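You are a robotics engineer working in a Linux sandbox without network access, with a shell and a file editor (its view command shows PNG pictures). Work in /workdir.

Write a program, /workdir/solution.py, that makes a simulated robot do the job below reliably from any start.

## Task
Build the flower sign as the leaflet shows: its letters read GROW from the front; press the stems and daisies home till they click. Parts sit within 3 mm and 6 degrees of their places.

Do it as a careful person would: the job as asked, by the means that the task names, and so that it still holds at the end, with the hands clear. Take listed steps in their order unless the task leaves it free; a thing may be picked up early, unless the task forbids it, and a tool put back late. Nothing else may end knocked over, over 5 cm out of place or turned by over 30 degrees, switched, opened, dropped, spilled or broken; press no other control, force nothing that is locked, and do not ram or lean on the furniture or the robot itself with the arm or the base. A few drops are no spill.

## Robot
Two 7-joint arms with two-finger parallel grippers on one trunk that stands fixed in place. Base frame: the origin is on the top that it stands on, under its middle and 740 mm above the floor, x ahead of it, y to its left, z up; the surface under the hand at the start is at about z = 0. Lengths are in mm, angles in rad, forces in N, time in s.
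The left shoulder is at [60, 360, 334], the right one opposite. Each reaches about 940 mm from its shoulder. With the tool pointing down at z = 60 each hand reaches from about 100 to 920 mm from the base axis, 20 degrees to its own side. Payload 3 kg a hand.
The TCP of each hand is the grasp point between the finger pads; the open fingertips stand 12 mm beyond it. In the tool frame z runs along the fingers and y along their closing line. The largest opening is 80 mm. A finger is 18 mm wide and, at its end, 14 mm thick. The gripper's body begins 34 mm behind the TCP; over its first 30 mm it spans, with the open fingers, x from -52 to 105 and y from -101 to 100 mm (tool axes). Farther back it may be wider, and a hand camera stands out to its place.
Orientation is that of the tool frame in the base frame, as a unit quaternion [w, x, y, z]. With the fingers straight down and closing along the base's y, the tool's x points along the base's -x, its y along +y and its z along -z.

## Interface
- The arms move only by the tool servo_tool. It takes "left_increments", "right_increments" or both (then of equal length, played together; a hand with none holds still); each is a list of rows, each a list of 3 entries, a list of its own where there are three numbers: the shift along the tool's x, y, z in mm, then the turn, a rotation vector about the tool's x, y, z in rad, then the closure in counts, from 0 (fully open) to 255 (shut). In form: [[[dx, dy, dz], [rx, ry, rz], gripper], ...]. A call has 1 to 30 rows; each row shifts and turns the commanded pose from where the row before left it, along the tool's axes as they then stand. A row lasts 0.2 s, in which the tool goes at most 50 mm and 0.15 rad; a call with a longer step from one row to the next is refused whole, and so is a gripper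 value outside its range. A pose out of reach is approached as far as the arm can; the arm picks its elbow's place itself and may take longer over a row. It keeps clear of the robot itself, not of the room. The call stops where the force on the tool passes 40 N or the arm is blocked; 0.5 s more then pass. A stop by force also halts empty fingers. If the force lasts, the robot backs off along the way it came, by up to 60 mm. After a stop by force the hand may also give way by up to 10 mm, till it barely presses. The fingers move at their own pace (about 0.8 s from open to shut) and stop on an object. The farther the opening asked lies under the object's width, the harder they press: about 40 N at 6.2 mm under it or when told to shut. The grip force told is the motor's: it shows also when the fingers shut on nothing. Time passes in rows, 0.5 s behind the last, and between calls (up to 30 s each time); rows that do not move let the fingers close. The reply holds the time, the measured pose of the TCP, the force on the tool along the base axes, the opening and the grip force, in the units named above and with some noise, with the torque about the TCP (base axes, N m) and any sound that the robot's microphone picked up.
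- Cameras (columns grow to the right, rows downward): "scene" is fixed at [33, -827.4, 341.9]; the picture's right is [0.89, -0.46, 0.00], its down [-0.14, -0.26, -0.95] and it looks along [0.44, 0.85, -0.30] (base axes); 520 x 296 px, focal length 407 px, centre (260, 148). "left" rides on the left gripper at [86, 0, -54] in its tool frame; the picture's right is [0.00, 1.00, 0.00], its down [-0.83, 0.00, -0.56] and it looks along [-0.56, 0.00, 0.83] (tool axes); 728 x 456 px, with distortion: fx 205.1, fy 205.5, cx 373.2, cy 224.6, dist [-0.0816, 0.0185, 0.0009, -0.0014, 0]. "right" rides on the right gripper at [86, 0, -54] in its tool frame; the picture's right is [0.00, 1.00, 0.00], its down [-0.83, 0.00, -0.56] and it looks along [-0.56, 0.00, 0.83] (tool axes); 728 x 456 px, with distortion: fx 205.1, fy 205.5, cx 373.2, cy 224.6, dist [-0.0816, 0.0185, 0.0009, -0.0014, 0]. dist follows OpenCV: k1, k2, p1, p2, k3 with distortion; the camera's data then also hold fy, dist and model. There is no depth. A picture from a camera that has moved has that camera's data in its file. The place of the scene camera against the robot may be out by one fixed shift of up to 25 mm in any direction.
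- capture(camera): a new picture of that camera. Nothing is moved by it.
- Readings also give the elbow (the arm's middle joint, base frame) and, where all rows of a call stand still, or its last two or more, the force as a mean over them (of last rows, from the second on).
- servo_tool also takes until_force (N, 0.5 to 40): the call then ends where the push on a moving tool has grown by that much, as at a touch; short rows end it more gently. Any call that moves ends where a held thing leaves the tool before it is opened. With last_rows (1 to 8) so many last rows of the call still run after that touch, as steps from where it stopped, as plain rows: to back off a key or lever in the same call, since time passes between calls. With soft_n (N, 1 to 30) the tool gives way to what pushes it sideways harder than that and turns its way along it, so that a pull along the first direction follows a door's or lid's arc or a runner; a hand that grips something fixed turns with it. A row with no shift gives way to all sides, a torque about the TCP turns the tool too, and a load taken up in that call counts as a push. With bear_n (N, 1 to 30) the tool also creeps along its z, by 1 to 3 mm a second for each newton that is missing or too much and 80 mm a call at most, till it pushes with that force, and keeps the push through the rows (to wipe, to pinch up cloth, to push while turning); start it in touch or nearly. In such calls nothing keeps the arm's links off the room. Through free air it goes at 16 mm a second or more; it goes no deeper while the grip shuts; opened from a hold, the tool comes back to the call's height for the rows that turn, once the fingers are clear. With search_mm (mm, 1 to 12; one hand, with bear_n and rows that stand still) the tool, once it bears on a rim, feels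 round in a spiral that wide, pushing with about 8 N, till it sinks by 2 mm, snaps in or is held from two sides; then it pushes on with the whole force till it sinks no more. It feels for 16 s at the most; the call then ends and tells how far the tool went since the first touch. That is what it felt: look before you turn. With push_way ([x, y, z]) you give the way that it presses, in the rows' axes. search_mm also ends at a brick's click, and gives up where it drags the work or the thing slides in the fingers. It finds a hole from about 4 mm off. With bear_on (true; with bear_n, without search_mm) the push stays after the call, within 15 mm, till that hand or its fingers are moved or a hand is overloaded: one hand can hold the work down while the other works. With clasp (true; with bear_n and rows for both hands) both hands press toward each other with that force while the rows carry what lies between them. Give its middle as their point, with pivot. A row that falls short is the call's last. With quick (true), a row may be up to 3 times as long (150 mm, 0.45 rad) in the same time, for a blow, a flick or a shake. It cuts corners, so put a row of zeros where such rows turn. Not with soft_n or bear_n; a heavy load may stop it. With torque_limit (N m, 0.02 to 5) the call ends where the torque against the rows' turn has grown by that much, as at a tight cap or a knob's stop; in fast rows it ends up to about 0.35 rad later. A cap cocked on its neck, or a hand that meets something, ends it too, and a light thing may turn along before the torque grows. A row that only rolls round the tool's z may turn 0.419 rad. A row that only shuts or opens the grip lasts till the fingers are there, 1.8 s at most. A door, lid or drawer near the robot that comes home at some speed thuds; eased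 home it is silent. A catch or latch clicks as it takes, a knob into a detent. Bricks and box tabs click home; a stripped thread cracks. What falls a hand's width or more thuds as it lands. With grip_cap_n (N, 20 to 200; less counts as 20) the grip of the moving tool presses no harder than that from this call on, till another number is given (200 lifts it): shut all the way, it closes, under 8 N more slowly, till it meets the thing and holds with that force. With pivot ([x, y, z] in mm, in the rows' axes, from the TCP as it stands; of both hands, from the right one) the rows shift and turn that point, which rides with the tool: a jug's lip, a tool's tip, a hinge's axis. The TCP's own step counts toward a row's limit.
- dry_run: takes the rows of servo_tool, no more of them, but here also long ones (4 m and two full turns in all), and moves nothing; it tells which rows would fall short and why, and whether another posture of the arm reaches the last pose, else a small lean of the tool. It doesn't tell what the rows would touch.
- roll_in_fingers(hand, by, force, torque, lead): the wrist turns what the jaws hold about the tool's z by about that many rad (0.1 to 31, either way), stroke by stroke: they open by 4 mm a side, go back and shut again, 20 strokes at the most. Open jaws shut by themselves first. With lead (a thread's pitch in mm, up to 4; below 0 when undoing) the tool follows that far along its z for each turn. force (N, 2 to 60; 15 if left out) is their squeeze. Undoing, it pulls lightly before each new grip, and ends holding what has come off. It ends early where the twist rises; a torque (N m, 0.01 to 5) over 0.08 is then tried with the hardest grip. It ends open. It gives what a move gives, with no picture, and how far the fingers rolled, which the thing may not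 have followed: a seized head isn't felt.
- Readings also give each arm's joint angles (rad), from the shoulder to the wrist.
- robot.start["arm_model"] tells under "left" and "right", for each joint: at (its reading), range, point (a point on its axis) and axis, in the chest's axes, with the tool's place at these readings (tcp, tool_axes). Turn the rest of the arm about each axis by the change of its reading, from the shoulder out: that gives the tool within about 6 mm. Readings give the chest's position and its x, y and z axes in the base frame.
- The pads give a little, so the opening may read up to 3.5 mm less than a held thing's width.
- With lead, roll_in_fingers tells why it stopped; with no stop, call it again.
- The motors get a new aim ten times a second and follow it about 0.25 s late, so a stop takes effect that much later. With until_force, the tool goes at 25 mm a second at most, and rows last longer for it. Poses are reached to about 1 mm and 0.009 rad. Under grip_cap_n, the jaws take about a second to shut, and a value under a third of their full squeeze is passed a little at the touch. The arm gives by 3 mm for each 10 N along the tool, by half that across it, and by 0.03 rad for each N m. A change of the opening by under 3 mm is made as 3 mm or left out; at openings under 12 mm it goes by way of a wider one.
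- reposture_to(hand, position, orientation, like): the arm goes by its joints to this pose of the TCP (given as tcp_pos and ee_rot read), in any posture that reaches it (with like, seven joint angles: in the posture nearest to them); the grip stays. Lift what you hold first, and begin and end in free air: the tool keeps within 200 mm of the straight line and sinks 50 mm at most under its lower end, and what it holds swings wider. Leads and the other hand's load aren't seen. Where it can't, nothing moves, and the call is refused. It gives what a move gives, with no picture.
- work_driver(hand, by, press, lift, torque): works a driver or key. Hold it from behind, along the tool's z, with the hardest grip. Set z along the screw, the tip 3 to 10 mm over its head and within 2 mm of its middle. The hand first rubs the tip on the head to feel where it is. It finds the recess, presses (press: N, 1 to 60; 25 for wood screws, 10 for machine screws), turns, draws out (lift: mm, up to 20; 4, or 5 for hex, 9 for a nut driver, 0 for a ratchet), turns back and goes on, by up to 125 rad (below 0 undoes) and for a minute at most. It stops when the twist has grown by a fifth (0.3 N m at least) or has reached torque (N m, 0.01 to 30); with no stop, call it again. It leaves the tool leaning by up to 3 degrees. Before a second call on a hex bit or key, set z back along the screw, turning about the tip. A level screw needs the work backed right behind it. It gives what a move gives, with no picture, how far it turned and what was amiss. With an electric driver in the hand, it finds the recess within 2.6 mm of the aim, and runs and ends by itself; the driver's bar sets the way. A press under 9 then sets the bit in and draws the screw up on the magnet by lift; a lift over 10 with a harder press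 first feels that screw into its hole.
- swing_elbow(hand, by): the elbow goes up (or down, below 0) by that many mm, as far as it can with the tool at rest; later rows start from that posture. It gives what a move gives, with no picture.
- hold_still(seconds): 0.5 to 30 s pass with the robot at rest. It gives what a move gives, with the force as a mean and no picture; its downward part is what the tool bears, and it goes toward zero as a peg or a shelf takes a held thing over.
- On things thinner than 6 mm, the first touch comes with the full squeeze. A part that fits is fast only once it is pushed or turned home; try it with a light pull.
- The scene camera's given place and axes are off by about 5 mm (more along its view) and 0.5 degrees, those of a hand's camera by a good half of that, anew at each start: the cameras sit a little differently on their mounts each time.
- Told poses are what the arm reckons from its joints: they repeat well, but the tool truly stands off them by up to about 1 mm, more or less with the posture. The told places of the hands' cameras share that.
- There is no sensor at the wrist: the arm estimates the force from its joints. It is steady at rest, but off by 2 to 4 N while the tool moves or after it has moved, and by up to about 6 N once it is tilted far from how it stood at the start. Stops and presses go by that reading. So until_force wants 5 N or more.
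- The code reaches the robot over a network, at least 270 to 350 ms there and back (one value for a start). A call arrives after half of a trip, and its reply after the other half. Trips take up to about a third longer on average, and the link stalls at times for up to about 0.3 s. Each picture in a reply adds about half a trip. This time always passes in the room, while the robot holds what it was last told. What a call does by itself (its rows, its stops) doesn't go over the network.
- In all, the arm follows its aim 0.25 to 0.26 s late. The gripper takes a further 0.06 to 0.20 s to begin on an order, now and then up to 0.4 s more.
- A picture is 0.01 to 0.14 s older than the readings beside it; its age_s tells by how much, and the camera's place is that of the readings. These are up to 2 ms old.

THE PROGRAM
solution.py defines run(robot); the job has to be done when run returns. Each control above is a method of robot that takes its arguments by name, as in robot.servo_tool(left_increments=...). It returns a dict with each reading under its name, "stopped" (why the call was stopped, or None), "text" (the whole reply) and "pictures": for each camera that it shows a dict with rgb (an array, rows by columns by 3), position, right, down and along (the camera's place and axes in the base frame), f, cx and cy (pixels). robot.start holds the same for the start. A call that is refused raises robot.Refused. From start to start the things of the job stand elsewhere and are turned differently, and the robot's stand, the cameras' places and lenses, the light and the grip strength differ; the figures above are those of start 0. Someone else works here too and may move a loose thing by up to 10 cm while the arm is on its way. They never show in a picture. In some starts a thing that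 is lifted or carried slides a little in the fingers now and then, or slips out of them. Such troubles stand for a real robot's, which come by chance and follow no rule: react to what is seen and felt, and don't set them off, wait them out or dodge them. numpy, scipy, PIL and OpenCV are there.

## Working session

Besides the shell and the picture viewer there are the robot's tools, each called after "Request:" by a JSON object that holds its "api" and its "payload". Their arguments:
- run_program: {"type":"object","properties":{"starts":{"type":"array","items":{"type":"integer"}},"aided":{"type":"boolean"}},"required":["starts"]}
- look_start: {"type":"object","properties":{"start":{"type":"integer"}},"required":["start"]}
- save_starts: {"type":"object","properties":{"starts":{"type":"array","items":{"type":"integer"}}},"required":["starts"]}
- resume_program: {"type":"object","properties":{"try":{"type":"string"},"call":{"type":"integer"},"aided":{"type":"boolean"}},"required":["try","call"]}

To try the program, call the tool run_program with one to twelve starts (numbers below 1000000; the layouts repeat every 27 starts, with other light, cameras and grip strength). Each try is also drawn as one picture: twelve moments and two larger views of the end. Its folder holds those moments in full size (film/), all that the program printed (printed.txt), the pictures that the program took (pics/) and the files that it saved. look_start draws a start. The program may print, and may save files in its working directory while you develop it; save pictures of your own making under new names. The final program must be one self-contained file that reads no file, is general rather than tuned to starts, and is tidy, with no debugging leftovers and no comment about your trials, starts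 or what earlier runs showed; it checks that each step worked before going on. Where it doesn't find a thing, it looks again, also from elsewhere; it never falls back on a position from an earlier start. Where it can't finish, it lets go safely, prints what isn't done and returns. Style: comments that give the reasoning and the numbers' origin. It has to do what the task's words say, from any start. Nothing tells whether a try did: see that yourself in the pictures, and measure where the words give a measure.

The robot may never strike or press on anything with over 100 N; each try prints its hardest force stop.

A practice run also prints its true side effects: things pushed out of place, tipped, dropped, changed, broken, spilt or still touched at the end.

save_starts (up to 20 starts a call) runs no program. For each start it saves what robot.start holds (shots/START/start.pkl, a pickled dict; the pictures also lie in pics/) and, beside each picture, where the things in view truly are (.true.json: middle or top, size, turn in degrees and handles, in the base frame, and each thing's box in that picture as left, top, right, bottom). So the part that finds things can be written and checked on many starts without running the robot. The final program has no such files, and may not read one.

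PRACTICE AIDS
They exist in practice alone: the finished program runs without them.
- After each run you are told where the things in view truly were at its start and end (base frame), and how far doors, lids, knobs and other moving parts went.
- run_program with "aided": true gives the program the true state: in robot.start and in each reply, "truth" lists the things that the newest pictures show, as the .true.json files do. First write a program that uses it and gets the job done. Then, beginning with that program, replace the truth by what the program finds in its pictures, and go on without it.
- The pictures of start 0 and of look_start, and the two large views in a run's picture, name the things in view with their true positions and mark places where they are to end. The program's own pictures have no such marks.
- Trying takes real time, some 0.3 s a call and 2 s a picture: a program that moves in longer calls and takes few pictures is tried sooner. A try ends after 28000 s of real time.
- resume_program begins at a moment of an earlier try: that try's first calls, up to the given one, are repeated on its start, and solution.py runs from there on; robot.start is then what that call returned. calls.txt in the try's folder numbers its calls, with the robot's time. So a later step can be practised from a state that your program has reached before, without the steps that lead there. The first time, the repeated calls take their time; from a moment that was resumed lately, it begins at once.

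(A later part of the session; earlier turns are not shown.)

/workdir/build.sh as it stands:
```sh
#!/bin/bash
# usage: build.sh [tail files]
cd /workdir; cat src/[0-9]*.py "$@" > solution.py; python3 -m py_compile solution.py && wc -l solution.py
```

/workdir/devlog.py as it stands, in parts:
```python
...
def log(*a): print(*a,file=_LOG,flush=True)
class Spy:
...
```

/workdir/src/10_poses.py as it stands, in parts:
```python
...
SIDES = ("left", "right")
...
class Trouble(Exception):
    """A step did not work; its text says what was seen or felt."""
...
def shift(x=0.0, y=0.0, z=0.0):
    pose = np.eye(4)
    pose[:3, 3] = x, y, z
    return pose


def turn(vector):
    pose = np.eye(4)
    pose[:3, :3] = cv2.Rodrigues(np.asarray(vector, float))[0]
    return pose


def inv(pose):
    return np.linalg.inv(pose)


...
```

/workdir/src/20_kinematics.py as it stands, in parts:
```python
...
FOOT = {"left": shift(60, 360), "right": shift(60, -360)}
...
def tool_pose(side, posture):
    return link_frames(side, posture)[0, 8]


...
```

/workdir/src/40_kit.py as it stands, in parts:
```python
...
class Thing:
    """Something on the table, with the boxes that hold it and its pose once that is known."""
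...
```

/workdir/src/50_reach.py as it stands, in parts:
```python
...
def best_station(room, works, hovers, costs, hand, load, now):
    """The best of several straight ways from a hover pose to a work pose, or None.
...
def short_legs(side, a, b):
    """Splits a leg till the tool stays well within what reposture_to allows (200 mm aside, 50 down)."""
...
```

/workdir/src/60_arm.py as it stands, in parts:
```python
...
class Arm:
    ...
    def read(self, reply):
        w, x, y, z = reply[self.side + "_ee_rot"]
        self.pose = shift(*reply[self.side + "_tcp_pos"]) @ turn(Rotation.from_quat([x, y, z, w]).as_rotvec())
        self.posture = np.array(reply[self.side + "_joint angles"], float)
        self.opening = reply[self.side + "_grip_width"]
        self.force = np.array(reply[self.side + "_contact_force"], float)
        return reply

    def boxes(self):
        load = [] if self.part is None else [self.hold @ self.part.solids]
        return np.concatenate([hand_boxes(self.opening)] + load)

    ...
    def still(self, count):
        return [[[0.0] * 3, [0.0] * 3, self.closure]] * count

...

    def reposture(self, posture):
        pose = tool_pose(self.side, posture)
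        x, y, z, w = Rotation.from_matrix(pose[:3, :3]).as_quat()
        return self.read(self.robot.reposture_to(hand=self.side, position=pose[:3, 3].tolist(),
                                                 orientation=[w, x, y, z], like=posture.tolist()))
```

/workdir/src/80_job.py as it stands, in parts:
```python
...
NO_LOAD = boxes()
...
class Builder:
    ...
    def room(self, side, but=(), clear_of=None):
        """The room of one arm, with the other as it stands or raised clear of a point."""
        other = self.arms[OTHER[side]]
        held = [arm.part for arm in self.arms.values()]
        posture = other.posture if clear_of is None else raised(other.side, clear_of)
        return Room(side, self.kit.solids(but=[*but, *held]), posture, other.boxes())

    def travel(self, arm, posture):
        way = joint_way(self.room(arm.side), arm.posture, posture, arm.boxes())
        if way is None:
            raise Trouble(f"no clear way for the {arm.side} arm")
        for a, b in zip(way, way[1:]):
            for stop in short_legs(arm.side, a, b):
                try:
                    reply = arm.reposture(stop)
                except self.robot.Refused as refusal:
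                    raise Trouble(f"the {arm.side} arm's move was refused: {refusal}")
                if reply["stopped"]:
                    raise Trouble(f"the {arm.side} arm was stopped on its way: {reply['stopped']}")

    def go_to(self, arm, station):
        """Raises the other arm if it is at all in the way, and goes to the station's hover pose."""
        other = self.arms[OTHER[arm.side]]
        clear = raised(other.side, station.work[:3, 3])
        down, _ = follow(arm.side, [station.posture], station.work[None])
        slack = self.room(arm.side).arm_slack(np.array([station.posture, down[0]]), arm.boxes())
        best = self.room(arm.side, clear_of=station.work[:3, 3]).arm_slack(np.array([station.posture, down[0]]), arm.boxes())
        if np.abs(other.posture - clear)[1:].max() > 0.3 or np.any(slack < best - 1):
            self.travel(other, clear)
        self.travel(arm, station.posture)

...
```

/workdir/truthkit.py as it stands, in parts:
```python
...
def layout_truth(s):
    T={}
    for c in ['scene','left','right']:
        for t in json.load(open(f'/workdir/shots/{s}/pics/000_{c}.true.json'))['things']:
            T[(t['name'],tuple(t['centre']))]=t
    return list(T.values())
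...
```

```bash
cd /workdir; cat geo.py | head -80; ls runs; ls runs/015_start0 | head -80; cat mont.py; cat e5.py | head -40
```

```text
import numpy as np, cv2, pickle
from scipy.spatial.transform import Rotation as Rot
from scipy.optimize import least_squares
class Cam:
    def __init__(s,p,cal=None):
        s.rgb=p['rgb']; s.C=np.array(p['position'],float)
        M=np.array([p['right'],p['down'],p['along']],float).T
        u,_,vt=np.linalg.svd(M); s.M=u@vt
        if cal is not None:
            s.C=s.C+s.M@cal[:3]; s.M=s.M@Rot.from_rotvec(cal[3:6]).as_matrix()
        s.fx=p['f']; s.fy=p.get('fy',p['f']); s.cx=p['cx']; s.cy=p['cy']; s.d=np.array(p.get('dist',np.zeros(5)),float)
    def proj(s,P):
        Q=(np.asarray(P,float)-s.C)@s.M
        x=Q[...,0]/Q[...,2]; y=Q[...,1]/Q[...,2]; r=x*x+y*y
        k1,k2,p1,p2,k3=s.d; g=1+r*(k1+r*(k2+r*k3))
        return np.stack([s.fx*(x*g+2*p1*x*y+p2*(r+2*x*x))+s.cx, s.fy*(y*g+p1*(r+2*y*y)+2*p2*x*y)+s.cy],-1)
    def ray(s,uv):
        uv=np.asarray(uv,float); xd=(uv[...,0]-s.cx)/s.fx; yd=(uv[...,1]-s.cy)/s.fy
        k1,k2,p1,p2,k3=s.d; x,y=xd,yd
        for _ in range(30):
            r=x*x+y*y; g=1+r*(k1+r*(k2+r*k3))
            x,y=.5*x+.5*(xd-2*p1*x*y-p2*(r+2*x*x))/g,.5*y+.5*(yd-p1*(r+2*y*y)-2*p2*x*y)/g
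        return np.stack([x,y,np.ones_like(x)],-1)@s.M.T
    def onz(s,uv,z):
        d=s.ray(uv); return s.C+d*((z-s.C[2])/d[...,2])[...,None]
    def ortho(s,O,ex,ey,xr,yr,res):
        xs=np.arange(xr[0],xr[1],res); ys=np.arange(yr[1],yr[0],-res)
        P=np.asarray(O,float)+xs[None,:,None]*np.asarray(ex,float)+ys[:,None,None]*np.asarray(ey,float)
        uv=s.proj(P).astype(np.float32)
        bad=((P-s.C)@s.M[:,2])<1; uv[bad]=-100
        return cv2.remap(s.rgb,uv[...,0],uv[...,1],cv2.INTER_CUBIC)
def Rz(a): return Rot.from_rotvec([0,0,a]).as_matrix()
def grid(im,xr,yr,res,step=10):
    im=np.ascontiguousarray(im[:,:,::-1]).copy(); o=im.copy()
    for x in np.arange(np.ceil(xr[0]/step)*step,xr[1],step):
        c=int(round((x-xr[0])/res)); cv2.line(o,(c,0),(c,im.shape[0]),(0,255,255),1); cv2.putText(im,str(int(x)),(c+1,10),0,0.33,(255,255,255))
    for y in np.arange(np.ceil(yr[0]/step)*step,yr[1],step):
        c=int(round((yr[1]-y)/res)); cv2.line(o,(0,c),(im.shape[1],c),(0,255,255),1); cv2.putText(im,str(int(y)),(1,c-1),0,0.33,(255,255,255))
    return cv2.addWeighted(im,.8,o,.2,0)
def sample(img,uv):
    uv=uv.astype(np.float32); sh=uv.shape[:-1]
    u=uv.reshape(sh[0],-1,2)
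    return cv2.remap(img,u[...,0],u[...,1],cv2.INTER_CUBIC,borderMode=cv2.BORDER_REPLICATE).reshape(*sh,-1)
def find_edges(cam,P,T,reach,sign=None):
    """returns edge pixel, normal, strength"""
    uv=cam.proj(P); t=cam.proj(P+0.2*T)-uv; t/=np.linalg.norm(t,axis=1,keepdims=True)+1e-9
    n=np.stack([t[:,1],-t[:,0]],1)
    s=np.arange(-reach-1,reach+1.01,0.25)
    img=cam.rgb.astype(np.float32)
    prof=sum(sample(img,uv[:,None]+s[None,:,None]*n[:,None]+k*t[:,None]) for k in(-1,0,1))/3
    g=np.linalg.norm(prof[:,4:]-prof[:,:-4],axis=2); s=s[2:-2]
    i=np.argmax((g*np.exp(-.5*(s/(1.2*reach))**2))[:,1:-1],1)+1
    a=np.arange(len(P))
    for _ in range(3):
        i=np.clip(i+(g[a,i+1]>g[a,i])*1-(g[a,i-1]>g[a,i])*1,1,len(s)-2)
    den=g[a,i-1]-2*g[a,i]+g[a,i+1]
    off=s[i]+0.25*np.clip(.5*(g[a,i-1]-g[a,i+1])/np.minimum(den,-1e-6),-1,1)
    H,W=img.shape[:2]
    ok=(uv[:,0]>4)&(uv[:,0]<W-5)&(uv[:,1]>4)&(uv[:,1]<H-5)&(((P-cam.C)@cam.M[:,2])>10)
    return uv+off[:,None]*n,n,g[a,i]*ok
002_start1
004_start0
005_start0
006_start0
007_start0
008_start0
009_start18
010_start0
011_start10
011_start2
011_start5
012_start0
013_start0
014_start0
015_start0
016_start0
017_start0
018_start2
018_start5
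calls.txt
film
film.png
log.txt
pic000.pkl
pic001.pkl
pic002.pkl
pic003.pkl
pic004.pkl
pic005.pkl
pic006.pkl
pic007.pkl
pic008.pkl
pic009.pkl
pic010.pkl
pic011.pkl
pic012.pkl
pic013.pkl
pic014.pkl
pic015.pkl
pic016.pkl
pic017.pkl
pic018.pkl
pic019.pkl
pic020.pkl
pic021.pkl
pic022.pkl
pic023.pkl
pic024.pkl
pic025.pkl
pic026.pkl
pic027.pkl
pic028.pkl
pic029.pkl
pic030.pkl
pic031.pkl
pic032.pkl
pic033.pkl
pics
printed.txt
solution.py
import pickle, numpy as np, cv2
ims=[]
for s in range(27):
    d=pickle.load(open(f'shots/{s}/start.pkl','rb'))
    im=d['pictures']['scene']['rgb'][:,:,::-1].copy()
    im=cv2.resize(im,(520,296))
    cv2.putText(im,str(s),(5,25),0,0.9,(0,255,255),2)
    ims.append(im)
for k in range(3):
    a=ims[k*9:k*9+9]
    cv2.imwrite(f'v/scene{k}.png',np.vstack([np.hstack(a[i*3:i*3+3]) for i in range(3)]))
def run(robot):
    robot=Spy(robot); b=Builder(robot); R=b.arms['right']; R.closure=255
    a=np.array([0.39,0.32,-0.71,2.675,-2.38,-0.305,0.21]); c=np.array([0.795,0.245,-0.275,2.45,-1.48,-0.13,0.075]); d=np.array([1.2,0.17,0.16,2.22,-0.58,0.05,-0.06])
    def t(q,tag):
        line=np.linspace(R.posture,q,9); T=link_frames('right',line)[:,8]
        log(tag,'tilt',np.degrees(np.arccos(-T[:,2,2])).round(),'off',np.array([np.degrees(apart(T[i],between(T[0],T[-1],i/8))[1]) for i in range(9)]).round())
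        try: R.reposture(q); return True
        except robot.Refused: return False
    for f in (1,0.9,0.8,0.7,0.6):
        if t(a+f*(c-a),f): break
    t(c,'c'); t(c,'c again'); t(a,'back')
    t((a+c)/2,'half'); t(c,'c')
    for f in (1,0.9,0.8,0.7,0.6):
        if t(c+f*(d-c),f): break
```

```bash
cd /workdir; python3 - <<'E'
import json
from truthkit import *
for t in layout_truth(0): print({k:v for k,v in t.items() if k!='box'})
E
ls shots/0 shots/0/pics; cat runs/015_start0/log.txt | grep -n "pic0\|=====" | head -70
```

```text
{'name': 'sign plinth', 'centre': [200.0, 52.0, 14.0], 'size': [410.0, 90.0, 28.0], 'yaw': -94.0, 'tilt': 0, 'foot_top_z': [0.0, 28.0]}
{'name': 'gee letter', 'centre': [383.0, 225.0, 53.0], 'size': [58.0, 18.0, 86.0], 'yaw': 92.0, 'tilt': 2, 'foot_top_z': [9.0, 97.0]}
{'name': 'ar letter', 'centre': [313.0, 224.0, 53.0], 'size': [55.0, 18.0, 86.0], 'yaw': -88.0, 'tilt': 0, 'foot_top_z': [10.0, 96.0]}
{'name': 'oh letter', 'centre': [310.0, 319.0, 53.0], 'size': [58.0, 18.0, 86.0], 'yaw': -88.0, 'tilt': 2, 'foot_top_z': [9.0, 97.0]}
{'name': 'double-u letter', 'centre': [380.0, 318.0, 53.0], 'size': [75.0, 18.0, 86.0], 'yaw': -88.0, 'tilt': 0, 'foot_top_z': [10.0, 96.0]}
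{'name': 'little pot', 'centre': [517.0, -256.0, 14.0], 'size': [35.0, 33.0, 28.0], 'yaw': 56.0, 'tilt': 0, 'foot_top_z': [0.0, 28.0]}
{'name': 'little pot', 'centre': [390.0, -140.0, 14.0], 'size': [35.0, 33.0, 28.0], 'yaw': -157.0, 'tilt': 0, 'foot_top_z': [0.0, 28.0]}
{'name': 'long stem', 'centre': [360.0, -305.0, 75.0], 'size': [8.0, 8.0, 133.0], 'yaw': -90.0, 'tilt': 0, 'foot_top_z': [8.0, 141.0]}
{'name': 'daisy head', 'centre': [317.0, -392.0, 9.0], 'size': [46.0, 46.0, 17.0], 'yaw': 162.0, 'tilt': 0, 'foot_top_z': [0.0, 17.0]}
{'name': 'short stem', 'centre': [360.0, -225.0, 57.0], 'size': [8.0, 8.0, 98.0], 'yaw': -90.0, 'tilt': 0, 'foot_top_z': [8.0, 106.0]}
{'name': 'daisy head', 'centre': [237.0, -282.0, 9.0], 'size': [46.0, 46.0, 17.0], 'yaw': -95.0, 'tilt': 0, 'foot_top_z': [0.0, 17.0]}
{'name': 'leaflet', 'centre': [557.0, 9.0, 133.0], 'size': [420.0, 193.0, 265.0], 'yaw': -91.0, 'tilt': 0, 'foot_top_z': [0.0, 265.0]}
{'name': 'flower holder', 'centre': [320.0, -265.0, 14.0], 'size': [150.0, 110.0, 28.0], 'yaw': -90.0, 'tilt': 0, 'foot_top_z': [0.0, 28.0]}
{'name': 'letter holder', 'centre': [347.0, 273.0, 11.0], 'size': [180.0, 110.0, 21.0], 'yaw': -88.0, 'tilt': 0, 'foot_top_z': [0.0, 21.0]}
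{'name': 'pencil', 'centre': [600.0, -500.0, 4.0], 'size': [172.0, 8.0, 8.0], 'yaw': -50.0, 'tilt': 0, 'foot_top_z': [0.0, 8.0]}
shots/0:
pics
start.pkl

shots/0/pics:
000_left.json
000_left.png
000_left.true.json
000_right.json
000_right.png
000_right.true.json
000_scene.json
000_scene.png
000_scene.true.json
1:===== G real 0
7:  #5 pic000 right
14:  #11 pic001 right
19:  #15 pic002 right
29:  #22 pic003 right
31:===== R real 47
36:  #26 pic004 right
43:  #32 pic005 right
46:  #34 pic006 right
56:  #41 pic007 right
58:===== O real 79
62:  #44 pic008 right
69:  #50 pic009 right
72:  #52 pic010 right
84:  #60 pic011 right
86:===== W real 161
93:  #66 pic012 left
100:  #72 pic013 left
103:  #74 pic014 left
115:  #82 pic015 left
117:===== long stem real 213
124:  #88 pic016 right
131:  #94 pic017 right
136:  #98 pic018 right
148:  #106 pic019 right
150:===== short stem real 252
157:  #112 pic020 left
164:  #118 pic021 left
167:  #120 pic022 left
181:  #129 pic023 left
183:===== pot for the long stem real 313
191:  #136 pic024 right
198:  #142 pic025 right
202:  #145 pic026 right
213:  #153 pic027 right
215:===== pot for the short stem real 357
222:  #159 pic028 left
229:  #165 pic029 left
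232:  #167 pic030 left
242:  #174 pic031 left
244:===== white daisy real 394
252:  #181 pic032 right
259:  #187 pic033 right
```

```bash
cd /workdir; python3 - <<'E'
import pickle,cv2,numpy as np
def L(r,i): return pickle.load(open(f'runs/{r}/pic{i:03d}.pkl','rb'))
ims=[L('015_start0',i)[1]['rgb'][:,:,::-1] for i in (0,1,2,3,16,18)]
cv2.imwrite('v/a.png',np.vstack([np.hstack(ims[i:i+2]) for i in (0,2,4)]))
ims=[L('015_start0',i)[1]['rgb'][:,:,::-1] for i in (24,26,32,33)]+[L('016_start0',i)[1]['rgb'][:,:,::-1] for i in (0,1)]
cv2.imwrite('v/b.png',np.vstack([np.hstack(ims[i:i+2]) for i in (0,2,4)]))
import glob; print(len(glob.glob('runs/013_start0/pic*.pkl')),len(glob.glob('runs/016_start0/pic*.pkl')))
E
```

```text
4 6
```

View /workdir/v/a.png

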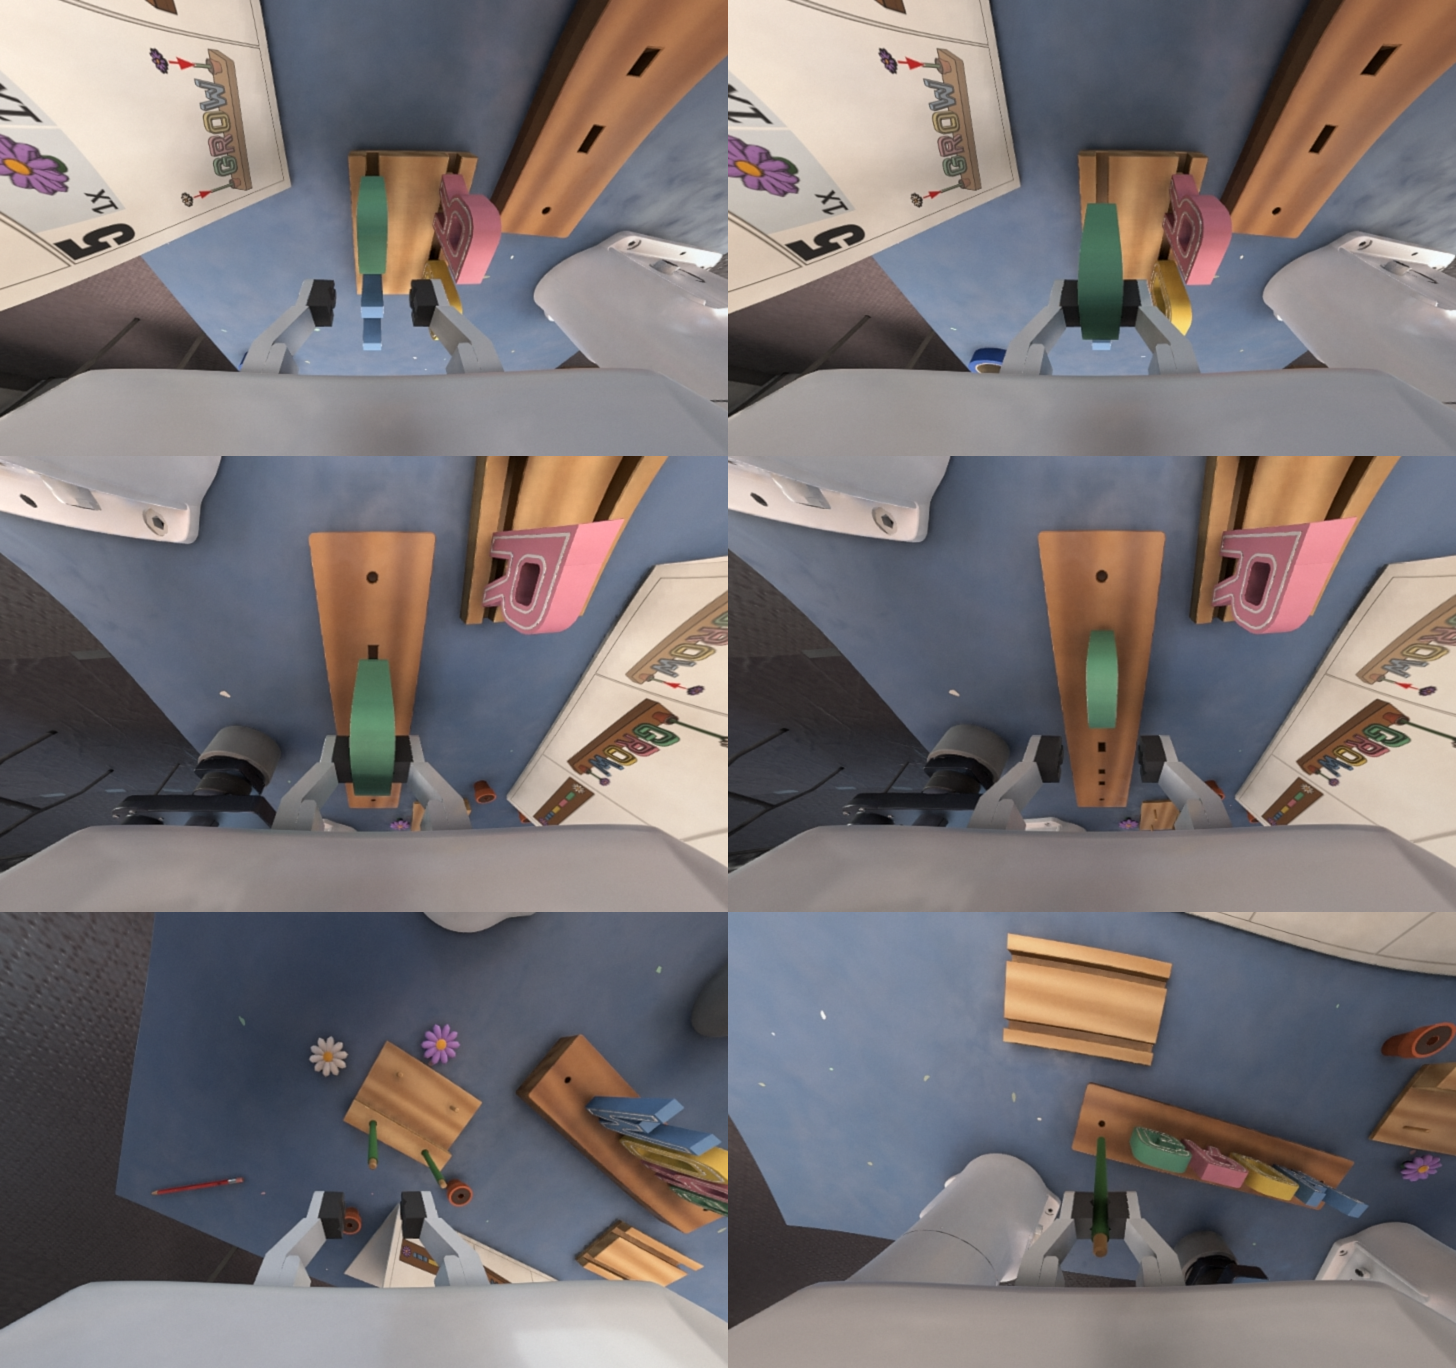

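View /workdir/v/b.png

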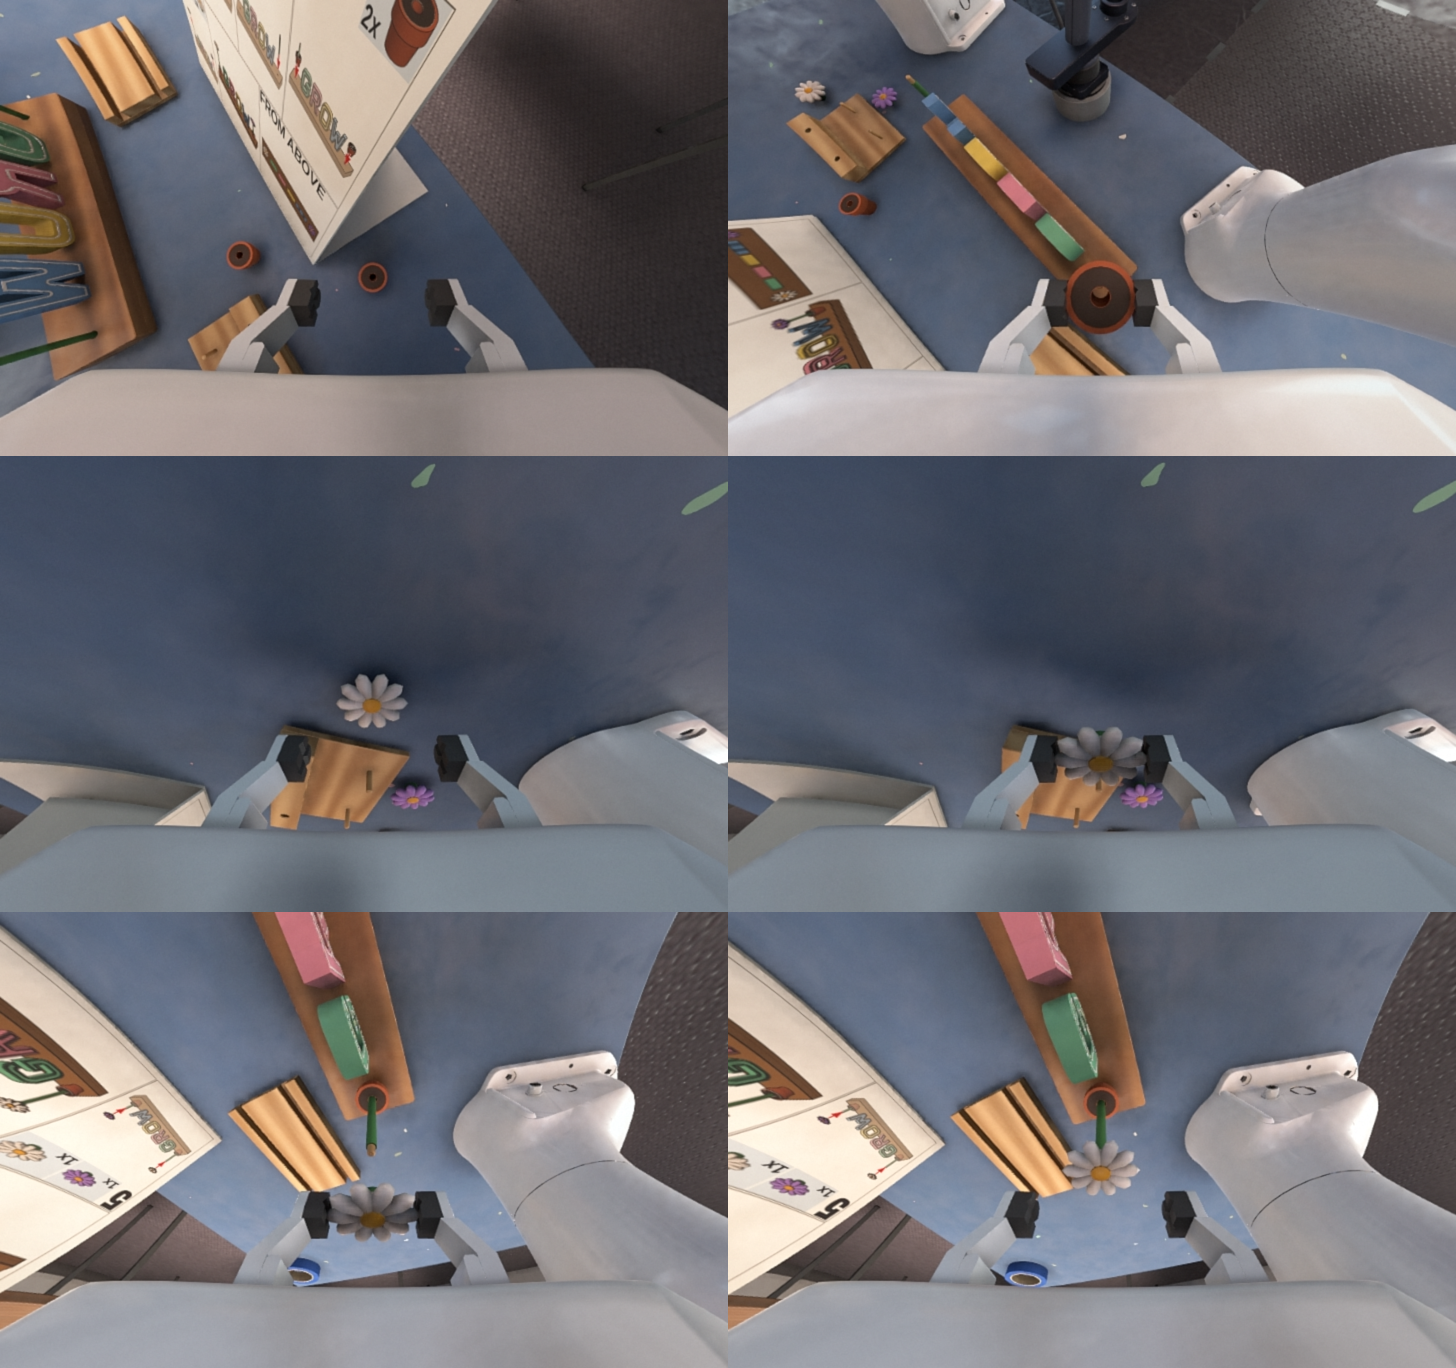

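```bash
cd /workdir; python3 - <<'E'
import pickle,numpy as np
np.set_printoptions(precision=2,suppress=True,linewidth=200)
for s in range(27):
    d=pickle.load(open(f'shots/{s}/start.pkl','rb'))
    print(s,d['left_tcp_pos'],d['left_ee_rot'],d['right_tcp_pos'],d['right_ee_rot'],d['chest position'] if 'chest position' in d else '', [round(float(d['pictures'][c]['f']),1) for c in('left','right')],d['pictures']['left']['rgb'].shape)
print(d.keys()); print({k:v for k,v in d['pictures']['left'].items() if k!='rgb'})
E
```

```text
0 [634.8, 151.1, 252.3] [-0.001, 0.0, 1.0, 0.0] [473.2, -210.3, 328.0] [0.0, 0.0, 1.0, 0.0] [-0.1, 0.1, 334.1] [205.1, 205.1] (456, 728, 3)
1 [479.9, 469.9, 282.9] [0.0, 0.0, 1.0, 0.0] [626.6, -22.6, 305.8] [0.0, 0.0, 1.0, 0.0] [-0.1, -0.0, 334.1] [205.1, 205.1] (456, 728, 3)
2 [533.5, 288.9, 293.3] [0.0, 0.0, 1.0, 0.0] [662.6, -201.8, 296.4] [0.0, 0.0, 1.0, 0.0] [-0.0, 0.1, 333.9] [205.1, 205.1] (456, 728, 3)
3 [487.4, 462.7, 347.4] [0.0, -0.001, 1.0, 0.0] [646.2, -55.0, 322.5] [0.0, 0.0, 1.0, 0.0] [0.1, -0.1, 334.1] [205.1, 205.1] (456, 728, 3)
4 [360.0, 558.7, 340.4] [0.0, 0.0, 1.0, 0.0] [590.5, 81.3, 274.6] [0.0, 0.001, 1.0, 0.0] [-0.1, 0.0, 333.9] [205.1, 205.1] (456, 728, 3)
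5 [504.4, 269.4, 257.0] [0.0, 0.001, 1.0, 0.0] [492.5, -171.0, 310.7] [0.001, 0.0, 1.0, 0.0] [0.1, 0.1, 334.0] [205.1, 205.1] (456, 728, 3)
6 [376.8, 507.6, 256.5] [0.0, 0.0, 1.0, 0.0] [575.8, 3.2, 248.1] [0.0, -0.001, 1.0, -0.001] [0.2, 0.0, 333.9] [205.1, 205.1] (456, 728, 3)
7 [366.1, 520.1, 334.4] [0.0, 0.001, 1.0, 0.0] [555.6, 71.0, 304.5] [0.0, 0.0, 1.0, 0.0] [0.2, 0.1, 334.0] [205.1, 205.1] (456, 728, 3)
8 [557.2, -52.1, 326.6] [0.0, 0.0, 1.0, 0.0] [341.7, -507.9, 346.9] [0.0, 0.0, 1.0, 0.0] [0.1, -0.0, 334.0] [205.1, 205.1] (456, 728, 3)
9 [351.8, 482.9, 330.9] [0.0, 0.001, 1.0, 0.001] [607.4, 38.8, 291.1] [0.001, 0.0, 1.0, 0.0] [-0.0, -0.0, 333.9] [205.1, 205.1] (456, 728, 3)
10 [574.6, 377.1, 316.9] [0.001, 0.0, 1.0, 0.0] [589.3, -198.5, 277.9] [0.0, -0.001, 1.0, 0.0] [0.3, 0.2, 334.0] [205.1, 205.1] (456, 728, 3)
11 [472.0, 354.5, 352.3] [0.0, 0.001, 1.0, 0.0] [571.8, -168.1, 246.7] [0.0, 0.0, 1.0, 0.0] [-0.1, -0.0, 334.2] [205.1, 205.1] (456, 728, 3)
12 [68.8, 779.4, 317.1] [0.0, 0.0, 1.0, -0.001] [553.6, 82.3, 327.9] [0.0, 0.0, 1.0, 0.0] [0.0, 0.0, 334.0] [205.1, 205.1] (456, 728, 3)
13 [504.7, 443.6, 257.3] [0.0, 0.0, 1.0, 0.0] [639.0, -20.6, 334.2] [0.0, 0.0, 1.0, 0.0] [0.1, 0.1, 333.8] [205.1, 205.1] (456, 728, 3)
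14 [601.5, 355.6, 254.3] [0.0, 0.0, 1.0, 0.0] [561.2, -195.3, 293.5] [0.0, 0.0, 1.0, 0.0] [-0.1, -0.0, 334.0] [205.1, 205.1] (456, 728, 3)
15 [350.9, 497.3, 347.3] [0.0, 0.0, 1.0, 0.0] [544.4, 95.7, 280.9] [0.0, 0.0, 1.0, 0.0] [-0.2, 0.1, 334.0] [205.1, 205.1] (456, 728, 3)
16 [465.8, 266.3, 349.7] [0.0, 0.0, 1.0, 0.0] [612.9, -106.0, 296.5] [0.0, 0.0, 1.0, 0.0] [-0.2, 0.0, 333.8] [205.1, 205.1] (456, 728, 3)
17 [645.3, 186.5, 248.4] [0.0, 0.0, 1.0, 0.0] [504.3, -241.6, 249.5] [0.0, -0.001, 1.0, -0.001] [0.0, 0.1, 334.1] [205.1, 205.1] (456, 728, 3)
18 [340.2, 422.5, 297.4] [0.0, 0.001, 1.0, 0.0] [475.6, 93.5, 250.5] [0.0, 0.0, 1.0, -0.001] [0.0, -0.1, 333.9] [205.1, 205.1] (456, 728, 3)
19 [396.0, 458.7, 265.2] [0.0, 0.001, 1.0, 0.0] [555.4, 70.7, 318.0] [0.0, 0.0, 1.0, 0.0] [0.1, 0.1, 334.1] [205.1, 205.1] (456, 728, 3)
20 [361.0, 448.9, 299.3] [0.0, 0.0, 1.0, 0.0] [513.6, 90.2, 325.1] [-0.001, 0.001, 1.0, 0.0] [0.0, 0.0, 334.1] [205.1, 205.1] (456, 728, 3)
21 [501.2, 275.7, 322.3] [0.001, 0.0, 1.0, 0.001] [553.0, -167.2, 324.3] [0.0, 0.0, 1.0, 0.0] [0.1, 0.0, 334.1] [205.1, 205.1] (456, 728, 3)
22 [504.7, -96.4, 355.8] [0.0, 0.0, 1.0, 0.0] [401.3, -424.6, 337.5] [-0.001, -0.001, 1.0, -0.001] [-0.1, -0.1, 334.0] [205.1, 205.1] (456, 728, 3)
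23 [533.3, 310.9, 257.0] [-0.001, 0.001, 1.0, 0.0] [579.3, -194.7, 261.6] [0.0, -0.001, 1.0, -0.001] [-0.1, 0.0, 334.1] [205.1, 205.1] (456, 728, 3)
24 [485.1, 279.8, 259.7] [-0.001, -0.003, 1.0, -0.001] [503.2, -140.2, 262.6] [-0.001, 0.0, 1.0, 0.0] [-0.2, 0.2, 333.8] [205.1, 205.1] (456, 728, 3)
25 [411.2, 444.3, 260.7] [0.0, 0.0, 1.0, 0.0] [631.4, 54.0, 291.9] [0.0, 0.0, 1.0, 0.0] [0.0, -0.1, 333.9] [205.1, 205.1] (456, 728, 3)
26 [410.9, 483.2, 354.6] [-0.001, 0.001, 1.0, 0.0] [531.6, 55.2, 339.9] [0.0, 0.0, 1.0, 0.0] [-0.0, -0.0, 334.0] [205.1, 205.1] (456, 728, 3)
dict_keys(['stopped', 'text', 'clock', 'left_tcp_pos', 'left_ee_rot', 'left_contact_force', 'left_moment', 'left_grip_width', 'left_grasp_force', 'left_joint angles', 'left_elbow', 'right_tcp_pos', 'right_ee_rot', 'right_contact_force', 'right_moment', 'right_grip_width', 'right_grasp_force', 'right_joint angles', 'right_elbow', 'chest position', 'chest axes', 'pictures', 'arm_model'])
{'position': array([324.3, 482.3, 408.7]), 'right': array([ 0.,  1., -0.]), 'down': array([0.83, 0.  , 0.56]), 'along': array([ 0.56, -0.  , -0.83]), 'f': 205.1, 'cx': 373.2, 'cy': 224.6, 'fy': 205.5, 'dist': array([-0.08,  0.02,  0.  , -0.  ,  0.  ]), 'model': 'radial', 'age_s': 0.031}
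```

```bash
cd /workdir; cat > e7.py <<'E'
MOUNT = shift(86,0,-54) @ np.array([[0,-0.829,-0.559,0],[1,0,0,0],[0,-0.559,0.829,0],[0,0,0,1.0]])
u,_,vt=np.linalg.svd(MOUNT[:3,:3]); MOUNT[:3,:3]=u@vt
def eye_pose(eye, head):
    # camera straight down, picture's down along head
    return shift(*eye) @ turn(head*Z) @ np.array([[0,1,0,0],[1,0,0,0],[0,0,-1,0],[0,0,0,1.0]])
def run(robot):
    robot=Spy(robot); b=Builder(robot)
    pickle.dump(robot.start,open('start.pkl','wb'))
    unseen=Thing('unseen',boxes((-1000,1000,-1000,1000,0,250))); unseen.pose=np.eye(4); b.kit.things.append(unseen)
    rows={s:a.rows([shift(z=420-a.pose[2,3])@a.pose]) for s,a in b.arms.items()}
    n=max(map(len,rows.values()))
    reply=robot.servo_tool(**{s+'_increments':r+b.arms[s].still(n-len(r)) for s,r in rows.items()})
    for a in b.arms.values(): a.read(reply)
    for side in SIDES:
        arm=b.arms[side]; sg=np.sign(FOOT[side][1,3])
        for x,y,z in ((80,720,480),(380,450,500),(380,100,500)):
            eye=np.array([x,sg*y,z]); d=eye-FOOT[side][:3,3]
            works=np.array([eye_pose(eye,np.arctan2(d[1],d[0])+k)@inv(MOUNT) for k in (0,-.3,.3)])
            st=best_station(b.room(side,clear_of=eye),works,works,np.array([0,.2,.2]),arm.boxes(),NO_LOAD,arm.posture)
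            log('station',st and (st.cost,st.posture))
            try: b.go_to(arm,st)
            except Trouble as e: log('TROUBLE',e); print('TROUBLE',e); continue
            robot.capture(camera=side)
    log('real',time.time()-robot.t0)
E
python3 - <<'E'
import re
s=open('/workdir/src/80_job.py').read()
old=s[s.index("        for a, b in zip(way, way[1:]):\n            for stop in short_legs"):s.index("    def go_to")]
new='''        for a, b in zip(way, way[1:]):
            for stop in short_legs(arm.side, a, b):
                arm.reposture(stop)

'''
s=s.replace(old,new); open('/workdir/src/80_job.py','w').write(s)
s=open('/workdir/src/60_arm.py').read()
old=s[s.index("    def reposture"):]
new='''    def reposture(self, posture, halvings=4):
        """Goes straight in the joints. The robot takes on short legs where it refuses long ones."""
        pose = tool_pose(self.side, posture)
        x, y, z, w = Rotation.from_matrix(pose[:3, :3]).as_quat()
        try:
            reply = self.read(self.robot.reposture_to(hand=self.side, position=pose[:3, 3].tolist(),
                                                      orientation=[w, x, y, z], like=posture.tolist()))
        except self.robot.Refused as refusal:
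            if not halvings:
                raise Trouble(f"the {self.side} arm's move was refused: {refusal}")
            self.reposture((self.posture + posture) / 2, halvings - 1)
            self.reposture(posture, halvings - 1)
            return
        if reply["stopped"]:
            raise Trouble(f"the {self.side} arm was stopped on its way: {reply['stopped']}")


'''
open('/workdir/src/60_arm.py','w').write(s.replace(old,new))
E
./build.sh devlog.py e7.py
```

```text
773 solution.py
```

Request:
{"api": "run_program", "payload": {"starts": [27,28,29,30,31,32], "aided": true}}

```text
start 27: the program ran to its end; ended at 37 s after 19 calls; force stops 0; side effects: none; picture: runs/019_start27/film.png
truly, at the start (base frame, mm): sign plinth middle [200.0, 52.0, 14.0], turned -94.0 degrees; gee letter middle [383.0, 225.0, 53.0], turned 92.0 degrees; ar letter middle [313.0, 224.0, 53.0], turned -88.0 degrees; oh letter middle [310.0, 319.0, 53.0], turned -88.0 degrees; double-u letter middle [380.0, 318.0, 53.0], turned -88.0 degrees; little pot middle [517.0, -256.0, 14.0], turned 56.0 degrees; little pot middle [390.0, -140.0, 14.0], turned -157.0 degrees; long stem middle [360.0, -305.0, 75.0], turned -90.0 degrees; daisy head middle [317.0, -392.0, 9.0], turned 162.0 degrees; short stem middle [360.0, -225.0, 57.0], turned -90.0 degrees; daisy head middle [237.0, -282.0, 9.0], turned -95.0 degrees; leaflet middle [557.0, 9.0, 133.0], turned -91.0 degrees; flower holder middle [320.0, -265.0, 14.0], turned -90.0 degrees; letter holder middle [347.0, 273.0, 11.0], turned -88.0 degrees; pencil middle [600.0, -500.0, 4.0], turned -50.0 degrees
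truly, at the end (base frame, mm): sign plinth middle [200.0, 52.0, 14.0], turned -94.0 degrees; gee letter middle [383.0, 225.0, 53.0], turned 92.0 degrees; ar letter middle [313.0, 224.0, 53.0], turned -88.0 degrees; oh letter middle [310.0, 319.0, 53.0], turned -88.0 degrees; double-u letter middle [380.0, 318.0, 53.0], turned -88.0 degrees; little pot middle [517.0, -256.0, 14.0], turned 56.0 degrees; little pot middle [390.0, -140.0, 14.0], turned -157.0 degrees; long stem middle [360.0, -305.0, 75.0], turned -90.0 degrees; daisy head middle [317.0, -392.0, 9.0], turned 162.0 degrees; short stem middle [360.0, -225.0, 57.0], turned -90.0 degrees; daisy head middle [237.0, -282.0, 9.0], turned -95.0 degrees; leaflet middle [557.0, 9.0, 133.0], turned -91.0 degrees; flower holder middle [320.0, -265.0, 14.0], turned -90.0 degrees

start 28: the program ran to its end; ended at 34 s after 18 calls; force stops 0; side effects: none; picture: runs/019_start28/film.png
truly, at the start (base frame, mm): sign plinth middle [298.0, 136.0, 14.0], turned 87.0 degrees; gee letter middle [314.0, 498.0, 53.0], turned 122.0 degrees; ar letter middle [254.0, 462.0, 53.0], turned -58.0 degrees; oh letter middle [204.0, 543.0, 53.0], turned -58.0 degrees; double-u letter middle [265.0, 577.0, 53.0], turned -58.0 degrees; leaflet middle [502.0, 281.0, 133.0], turned -99.0 degrees; letter holder middle [259.0, 521.0, 11.0], turned -58.0 degrees; masking tape middle [600.0, 740.0, 13.0], turned -90.0 degrees; pencil middle [600.0, -400.0, 4.0], turned -50.0 degrees
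truly, at the end (base frame, mm): sign plinth middle [298.0, 136.0, 14.0], turned 87.0 degrees; gee letter middle [314.0, 498.0, 53.0], turned 122.0 degrees; ar letter middle [254.0, 462.0, 53.0], turned -58.0 degrees; oh letter middle [204.0, 543.0, 53.0], turned -58.0 degrees; double-u letter middle [265.0, 577.0, 53.0], turned -58.0 degrees; little pot middle [50.0, -78.0, 14.0], turned 154.0 degrees; little pot middle [157.0, 3.0, 14.0], turned 116.0 degrees; long stem middle [350.0, -207.0, 75.0], turned -86.0 degrees; daisy head middle [341.0, -304.0, 9.0], turned 110.0 degrees; short stem middle [344.0, -127.0, 57.0], turned -86.0 degrees; daisy head middle [162.0, -262.0, 9.0], turned 99.0 degrees; flower holder middle [307.0, -170.0, 14.0], turned -86.0 degrees

start 29: the program ran to its end; ended at 35 s after 18 calls; force stops 0; side effects: none; picture: runs/019_start29/film.png
truly, at the start (base frame, mm): sign plinth middle [240.0, 70.0, 14.0], turned -90.0 degrees; gee letter middle [458.0, 365.0, 53.0], turned 96.0 degrees; ar letter middle [388.0, 359.0, 53.0], turned -84.0 degrees; oh letter middle [379.0, 454.0, 53.0], turned -84.0 degrees; double-u letter middle [449.0, 457.0, 53.0], turned -84.0 degrees; little pot middle [104.0, 54.0, 14.0], turned 137.0 degrees; little pot middle [343.0, -437.0, 14.0], turned 107.0 degrees; long stem middle [382.0, -282.0, 75.0], turned -80.0 degrees; daisy head middle [349.0, -101.0, 9.0], turned 116.0 degrees; short stem middle [368.0, -204.0, 57.0], turned -80.0 degrees; daisy head middle [154.0, -123.0, 9.0], turned 13.0 degrees; leaflet middle [548.0, 60.0, 133.0], turned -81.0 degrees; flower holder middle [336.0, -250.0, 14.0], turned -80.0 degrees; letter holder middle [418.0, 410.0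, 11.0], turned -84.0 degrees; pencil middle [600.0, -500.0, 4.0], turned -50.0 degrees; masking tape middle [600.0, 640.0, 13.0], turned -90.0 degrees
truly, at the end (base frame, mm): sign plinth middle [240.0, 70.0, 14.0], turned -90.0 degrees; gee letter middle [458.0, 365.0, 53.0], turned 96.0 degrees; ar letter middle [388.0, 359.0, 53.0], turned -84.0 degrees; oh letter middle [379.0, 454.0, 53.0], turned -84.0 degrees; double-u letter middle [449.0, 457.0, 53.0], turned -84.0 degrees; little pot middle [104.0, 54.0, 14.0], turned 137.0 degrees; little pot middle [343.0, -437.0, 14.0], turned 107.0 degrees; long stem middle [382.0, -282.0, 75.0], turned -80.0 degrees; daisy head middle [349.0, -101.0, 9.0], turned 116.0 degrees; short stem middle [368.0, -204.0, 57.0], turned -80.0 degrees; daisy head middle [154.0, -123.0, 9.0], turned 13.0 degrees; leaflet middle [548.0, 60.0, 133.0], turned -81.0 degrees; flower holder middle [336.0, -250.0, 14.0], turned -80.0 degrees

start 30: the program ran to its end; ended at 35 s after 18 calls; force stops 0; side effects: none; picture: runs/019_start30/film.png
truly, at the start (base frame, mm): sign plinth middle [209.0, 137.0, 14.0], turned -96.0 degrees; gee letter middle [323.0, 439.0, 53.0], turned 96.0 degrees; ar letter middle [253.0, 433.0, 53.0], turned -84.0 degrees; oh letter middle [243.0, 527.0, 53.0], turned -84.0 degrees; double-u letter middle [313.0, 532.0, 53.0], turned -84.0 degrees; little pot middle [161.0, -139.0, 14.0], turned -3.0 degrees; little pot middle [425.0, -258.0, 14.0], turned 0.0 degrees; long stem middle [360.0, -205.0, 75.0], turned -90.0 degrees; daisy head middle [369.0, -35.0, 9.0], turned 63.0 degrees; short stem middle [360.0, -125.0, 57.0], turned -90.0 degrees; daisy head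 middle [445.0, -128.0, 9.0], turned -135.0 degrees; leaflet middle [552.0, 293.0, 133.0], turned -93.0 degrees; letter holder middle [283.0, 484.0, 11.0], turned -84.0 degrees; flower holder middle [320.0, -165.0, 14.0], turned -90.0 degrees; masking tape middle [600.0, 740.0, 13.0], turned -90.0 degrees
truly, at the end (base frame, mm): sign plinth middle [209.0, 137.0, 14.0], turned -96.0 degrees; gee letter middle [323.0, 439.0, 53.0], turned 96.0 degrees; ar letter middle [253.0, 433.0, 53.0], turned -84.0 degrees; oh letter middle [243.0, 527.0, 53.0], turned -84.0 degrees; double-u letter middle [313.0, 532.0, 53.0], turned -84.0 degrees; little pot middle [161.0, -139.0, 14.0], turned -3.0 degrees; little pot middle [425.0, -258.0, 14.0], turned 0.0 degrees; long stem middle [360.0, -205.0, 75.0], turned -90.0 degrees; daisy head middle [369.0, -35.0, 9.0], turned 63.0 degrees; short stem middle [360.0, -125.0, 57.0], turned -90.0 degrees; daisy head middle [445.0, -128.0, 9.0], turned -135.0 degrees; flower holder middle [320.0, -165.0, 14.0], turned -90.0 degrees

start 31: the program ran to its end; ended at 34 s after 17 calls; force stops 0; side effects: none; picture: runs/019_start31/film.png
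truly, at the start (base frame, mm): sign plinth middle [251.0, 256.0, 14.0], turned 103.0 degrees; gee letter middle [327.0, 553.0, 53.0], turned 73.0 degrees; ar letter middle [260.0, 575.0, 53.0], turned -107.0 degrees; oh letter middle [288.0, 665.0, 53.0], turned -107.0 degrees; double-u letter middle [354.0, 642.0, 53.0], turned -107.0 degrees; little pot middle [477.0, -33.0, 14.0], turned -40.0 degrees; little pot middle [401.0, 51.0, 14.0], turned 45.0 degrees; long stem middle [334.0, -93.0, 75.0], turned -87.0 degrees; short stem middle [330.0, -13.0, 57.0], turned -87.0 degrees; daisy head middle [302.0, -179.0, 9.0], turned 101.0 degrees; leaflet middle [533.0, 375.0, 133.0], turned -96.0 degrees; flower holder middle [292.0, -55.0, 14.0], turned -87.0 degrees; letter holder middle [308.0, 610.0, 11.0], turned -107.0 degrees
truly, at the end (base frame, mm): sign plinth middle [251.0, 256.0, 14.0], turned 103.0 degrees; gee letter middle [327.0, 553.0, 53.0], turned 73.0 degrees; ar letter middle [260.0, 575.0, 53.0], turned -107.0 degrees; oh letter middle [288.0, 665.0, 53.0], turned -107.0 degrees; double-u letter middle [354.0, 642.0, 53.0], turned -107.0 degrees; little pot middle [477.0, -33.0, 14.0], turned -40.0 degrees; little pot middle [401.0, 51.0, 14.0], turned 45.0 degrees; long stem middle [334.0, -93.0, 75.0], turned -87.0 degrees; daisy head middle [127.0, -96.0, 9.0], turned 43.0 degrees; short stem middle [330.0, -13.0, 57.0], turned -87.0 degrees; daisy head middle [302.0, -179.0, 9.0], turned 101.0 degrees; flower holder middle [292.0, -55.0, 14.0], turned -87.0 degrees

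start 32: the program ran to its end; ended at 33 s after 18 calls; force stops 0; side effects: none; picture: runs/019_start32/film.png
truly, at the start (base frame, mm): sign plinth middle [240.0, -30.0, 14.0], turned -90.0 degrees; gee letter middle [325.0, 269.0, 53.0], turned 61.0 degrees; ar letter middle [265.0, 305.0, 53.0], turned -119.0 degrees; oh letter middle [312.0, 387.0, 53.0], turned -119.0 degrees; double-u letter middle [371.0, 350.0, 53.0], turned -119.0 degrees; little pot middle [215.0, -376.0, 14.0], turned 133.0 degrees; little pot middle [342.0, -256.0, 14.0], turned 16.0 degrees; long stem middle [368.0, -442.0, 75.0], turned -89.0 degrees; daisy head middle [157.0, -233.0, 9.0], turned -173.0 degrees; short stem middle [367.0, -362.0, 57.0], turned -89.0 degrees; daisy head middle [341.0, -83.0, 9.0], turned 35.0 degrees; leaflet middle [548.0, -158.0, 133.0], turned -94.0 degrees; masking tape middle [600.0, 540.0, 13.0], turned -90.0 degrees; letter holder middle [319.0, 329.0, 11.0], turned -119.0 degrees; flower holder middle [327.0, -402.0, 14.0], turned -89.0 degrees
truly, at the end (base frame, mm): sign plinth middle [240.0, -30.0, 14.0], turned -90.0 degrees; gee letter middle [325.0, 269.0, 53.0], turned 61.0 degrees; ar letter middle [265.0, 305.0, 53.0], turned -119.0 degrees; oh letter middle [312.0, 387.0, 53.0], turned -119.0 degrees; double-u letter middle [371.0, 350.0, 53.0], turned -119.0 degrees; little pot middle [215.0, -376.0, 14.0], turned 133.0 degrees; little pot middle [342.0, -256.0, 14.0], turned 16.0 degrees; long stem middle [368.0, -442.0, 75.0], turned -89.0 degrees; daisy head middle [157.0, -233.0, 9.0], turned -173.0 degrees; short stem middle [367.0, -362.0, 57.0], turned -89.0 degrees; daisy head middle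 [341.0, -83.0, 9.0], turned 35.0 degrees; leaflet middle [548.0, -158.0, 133.0], turned -94.0 degrees
```

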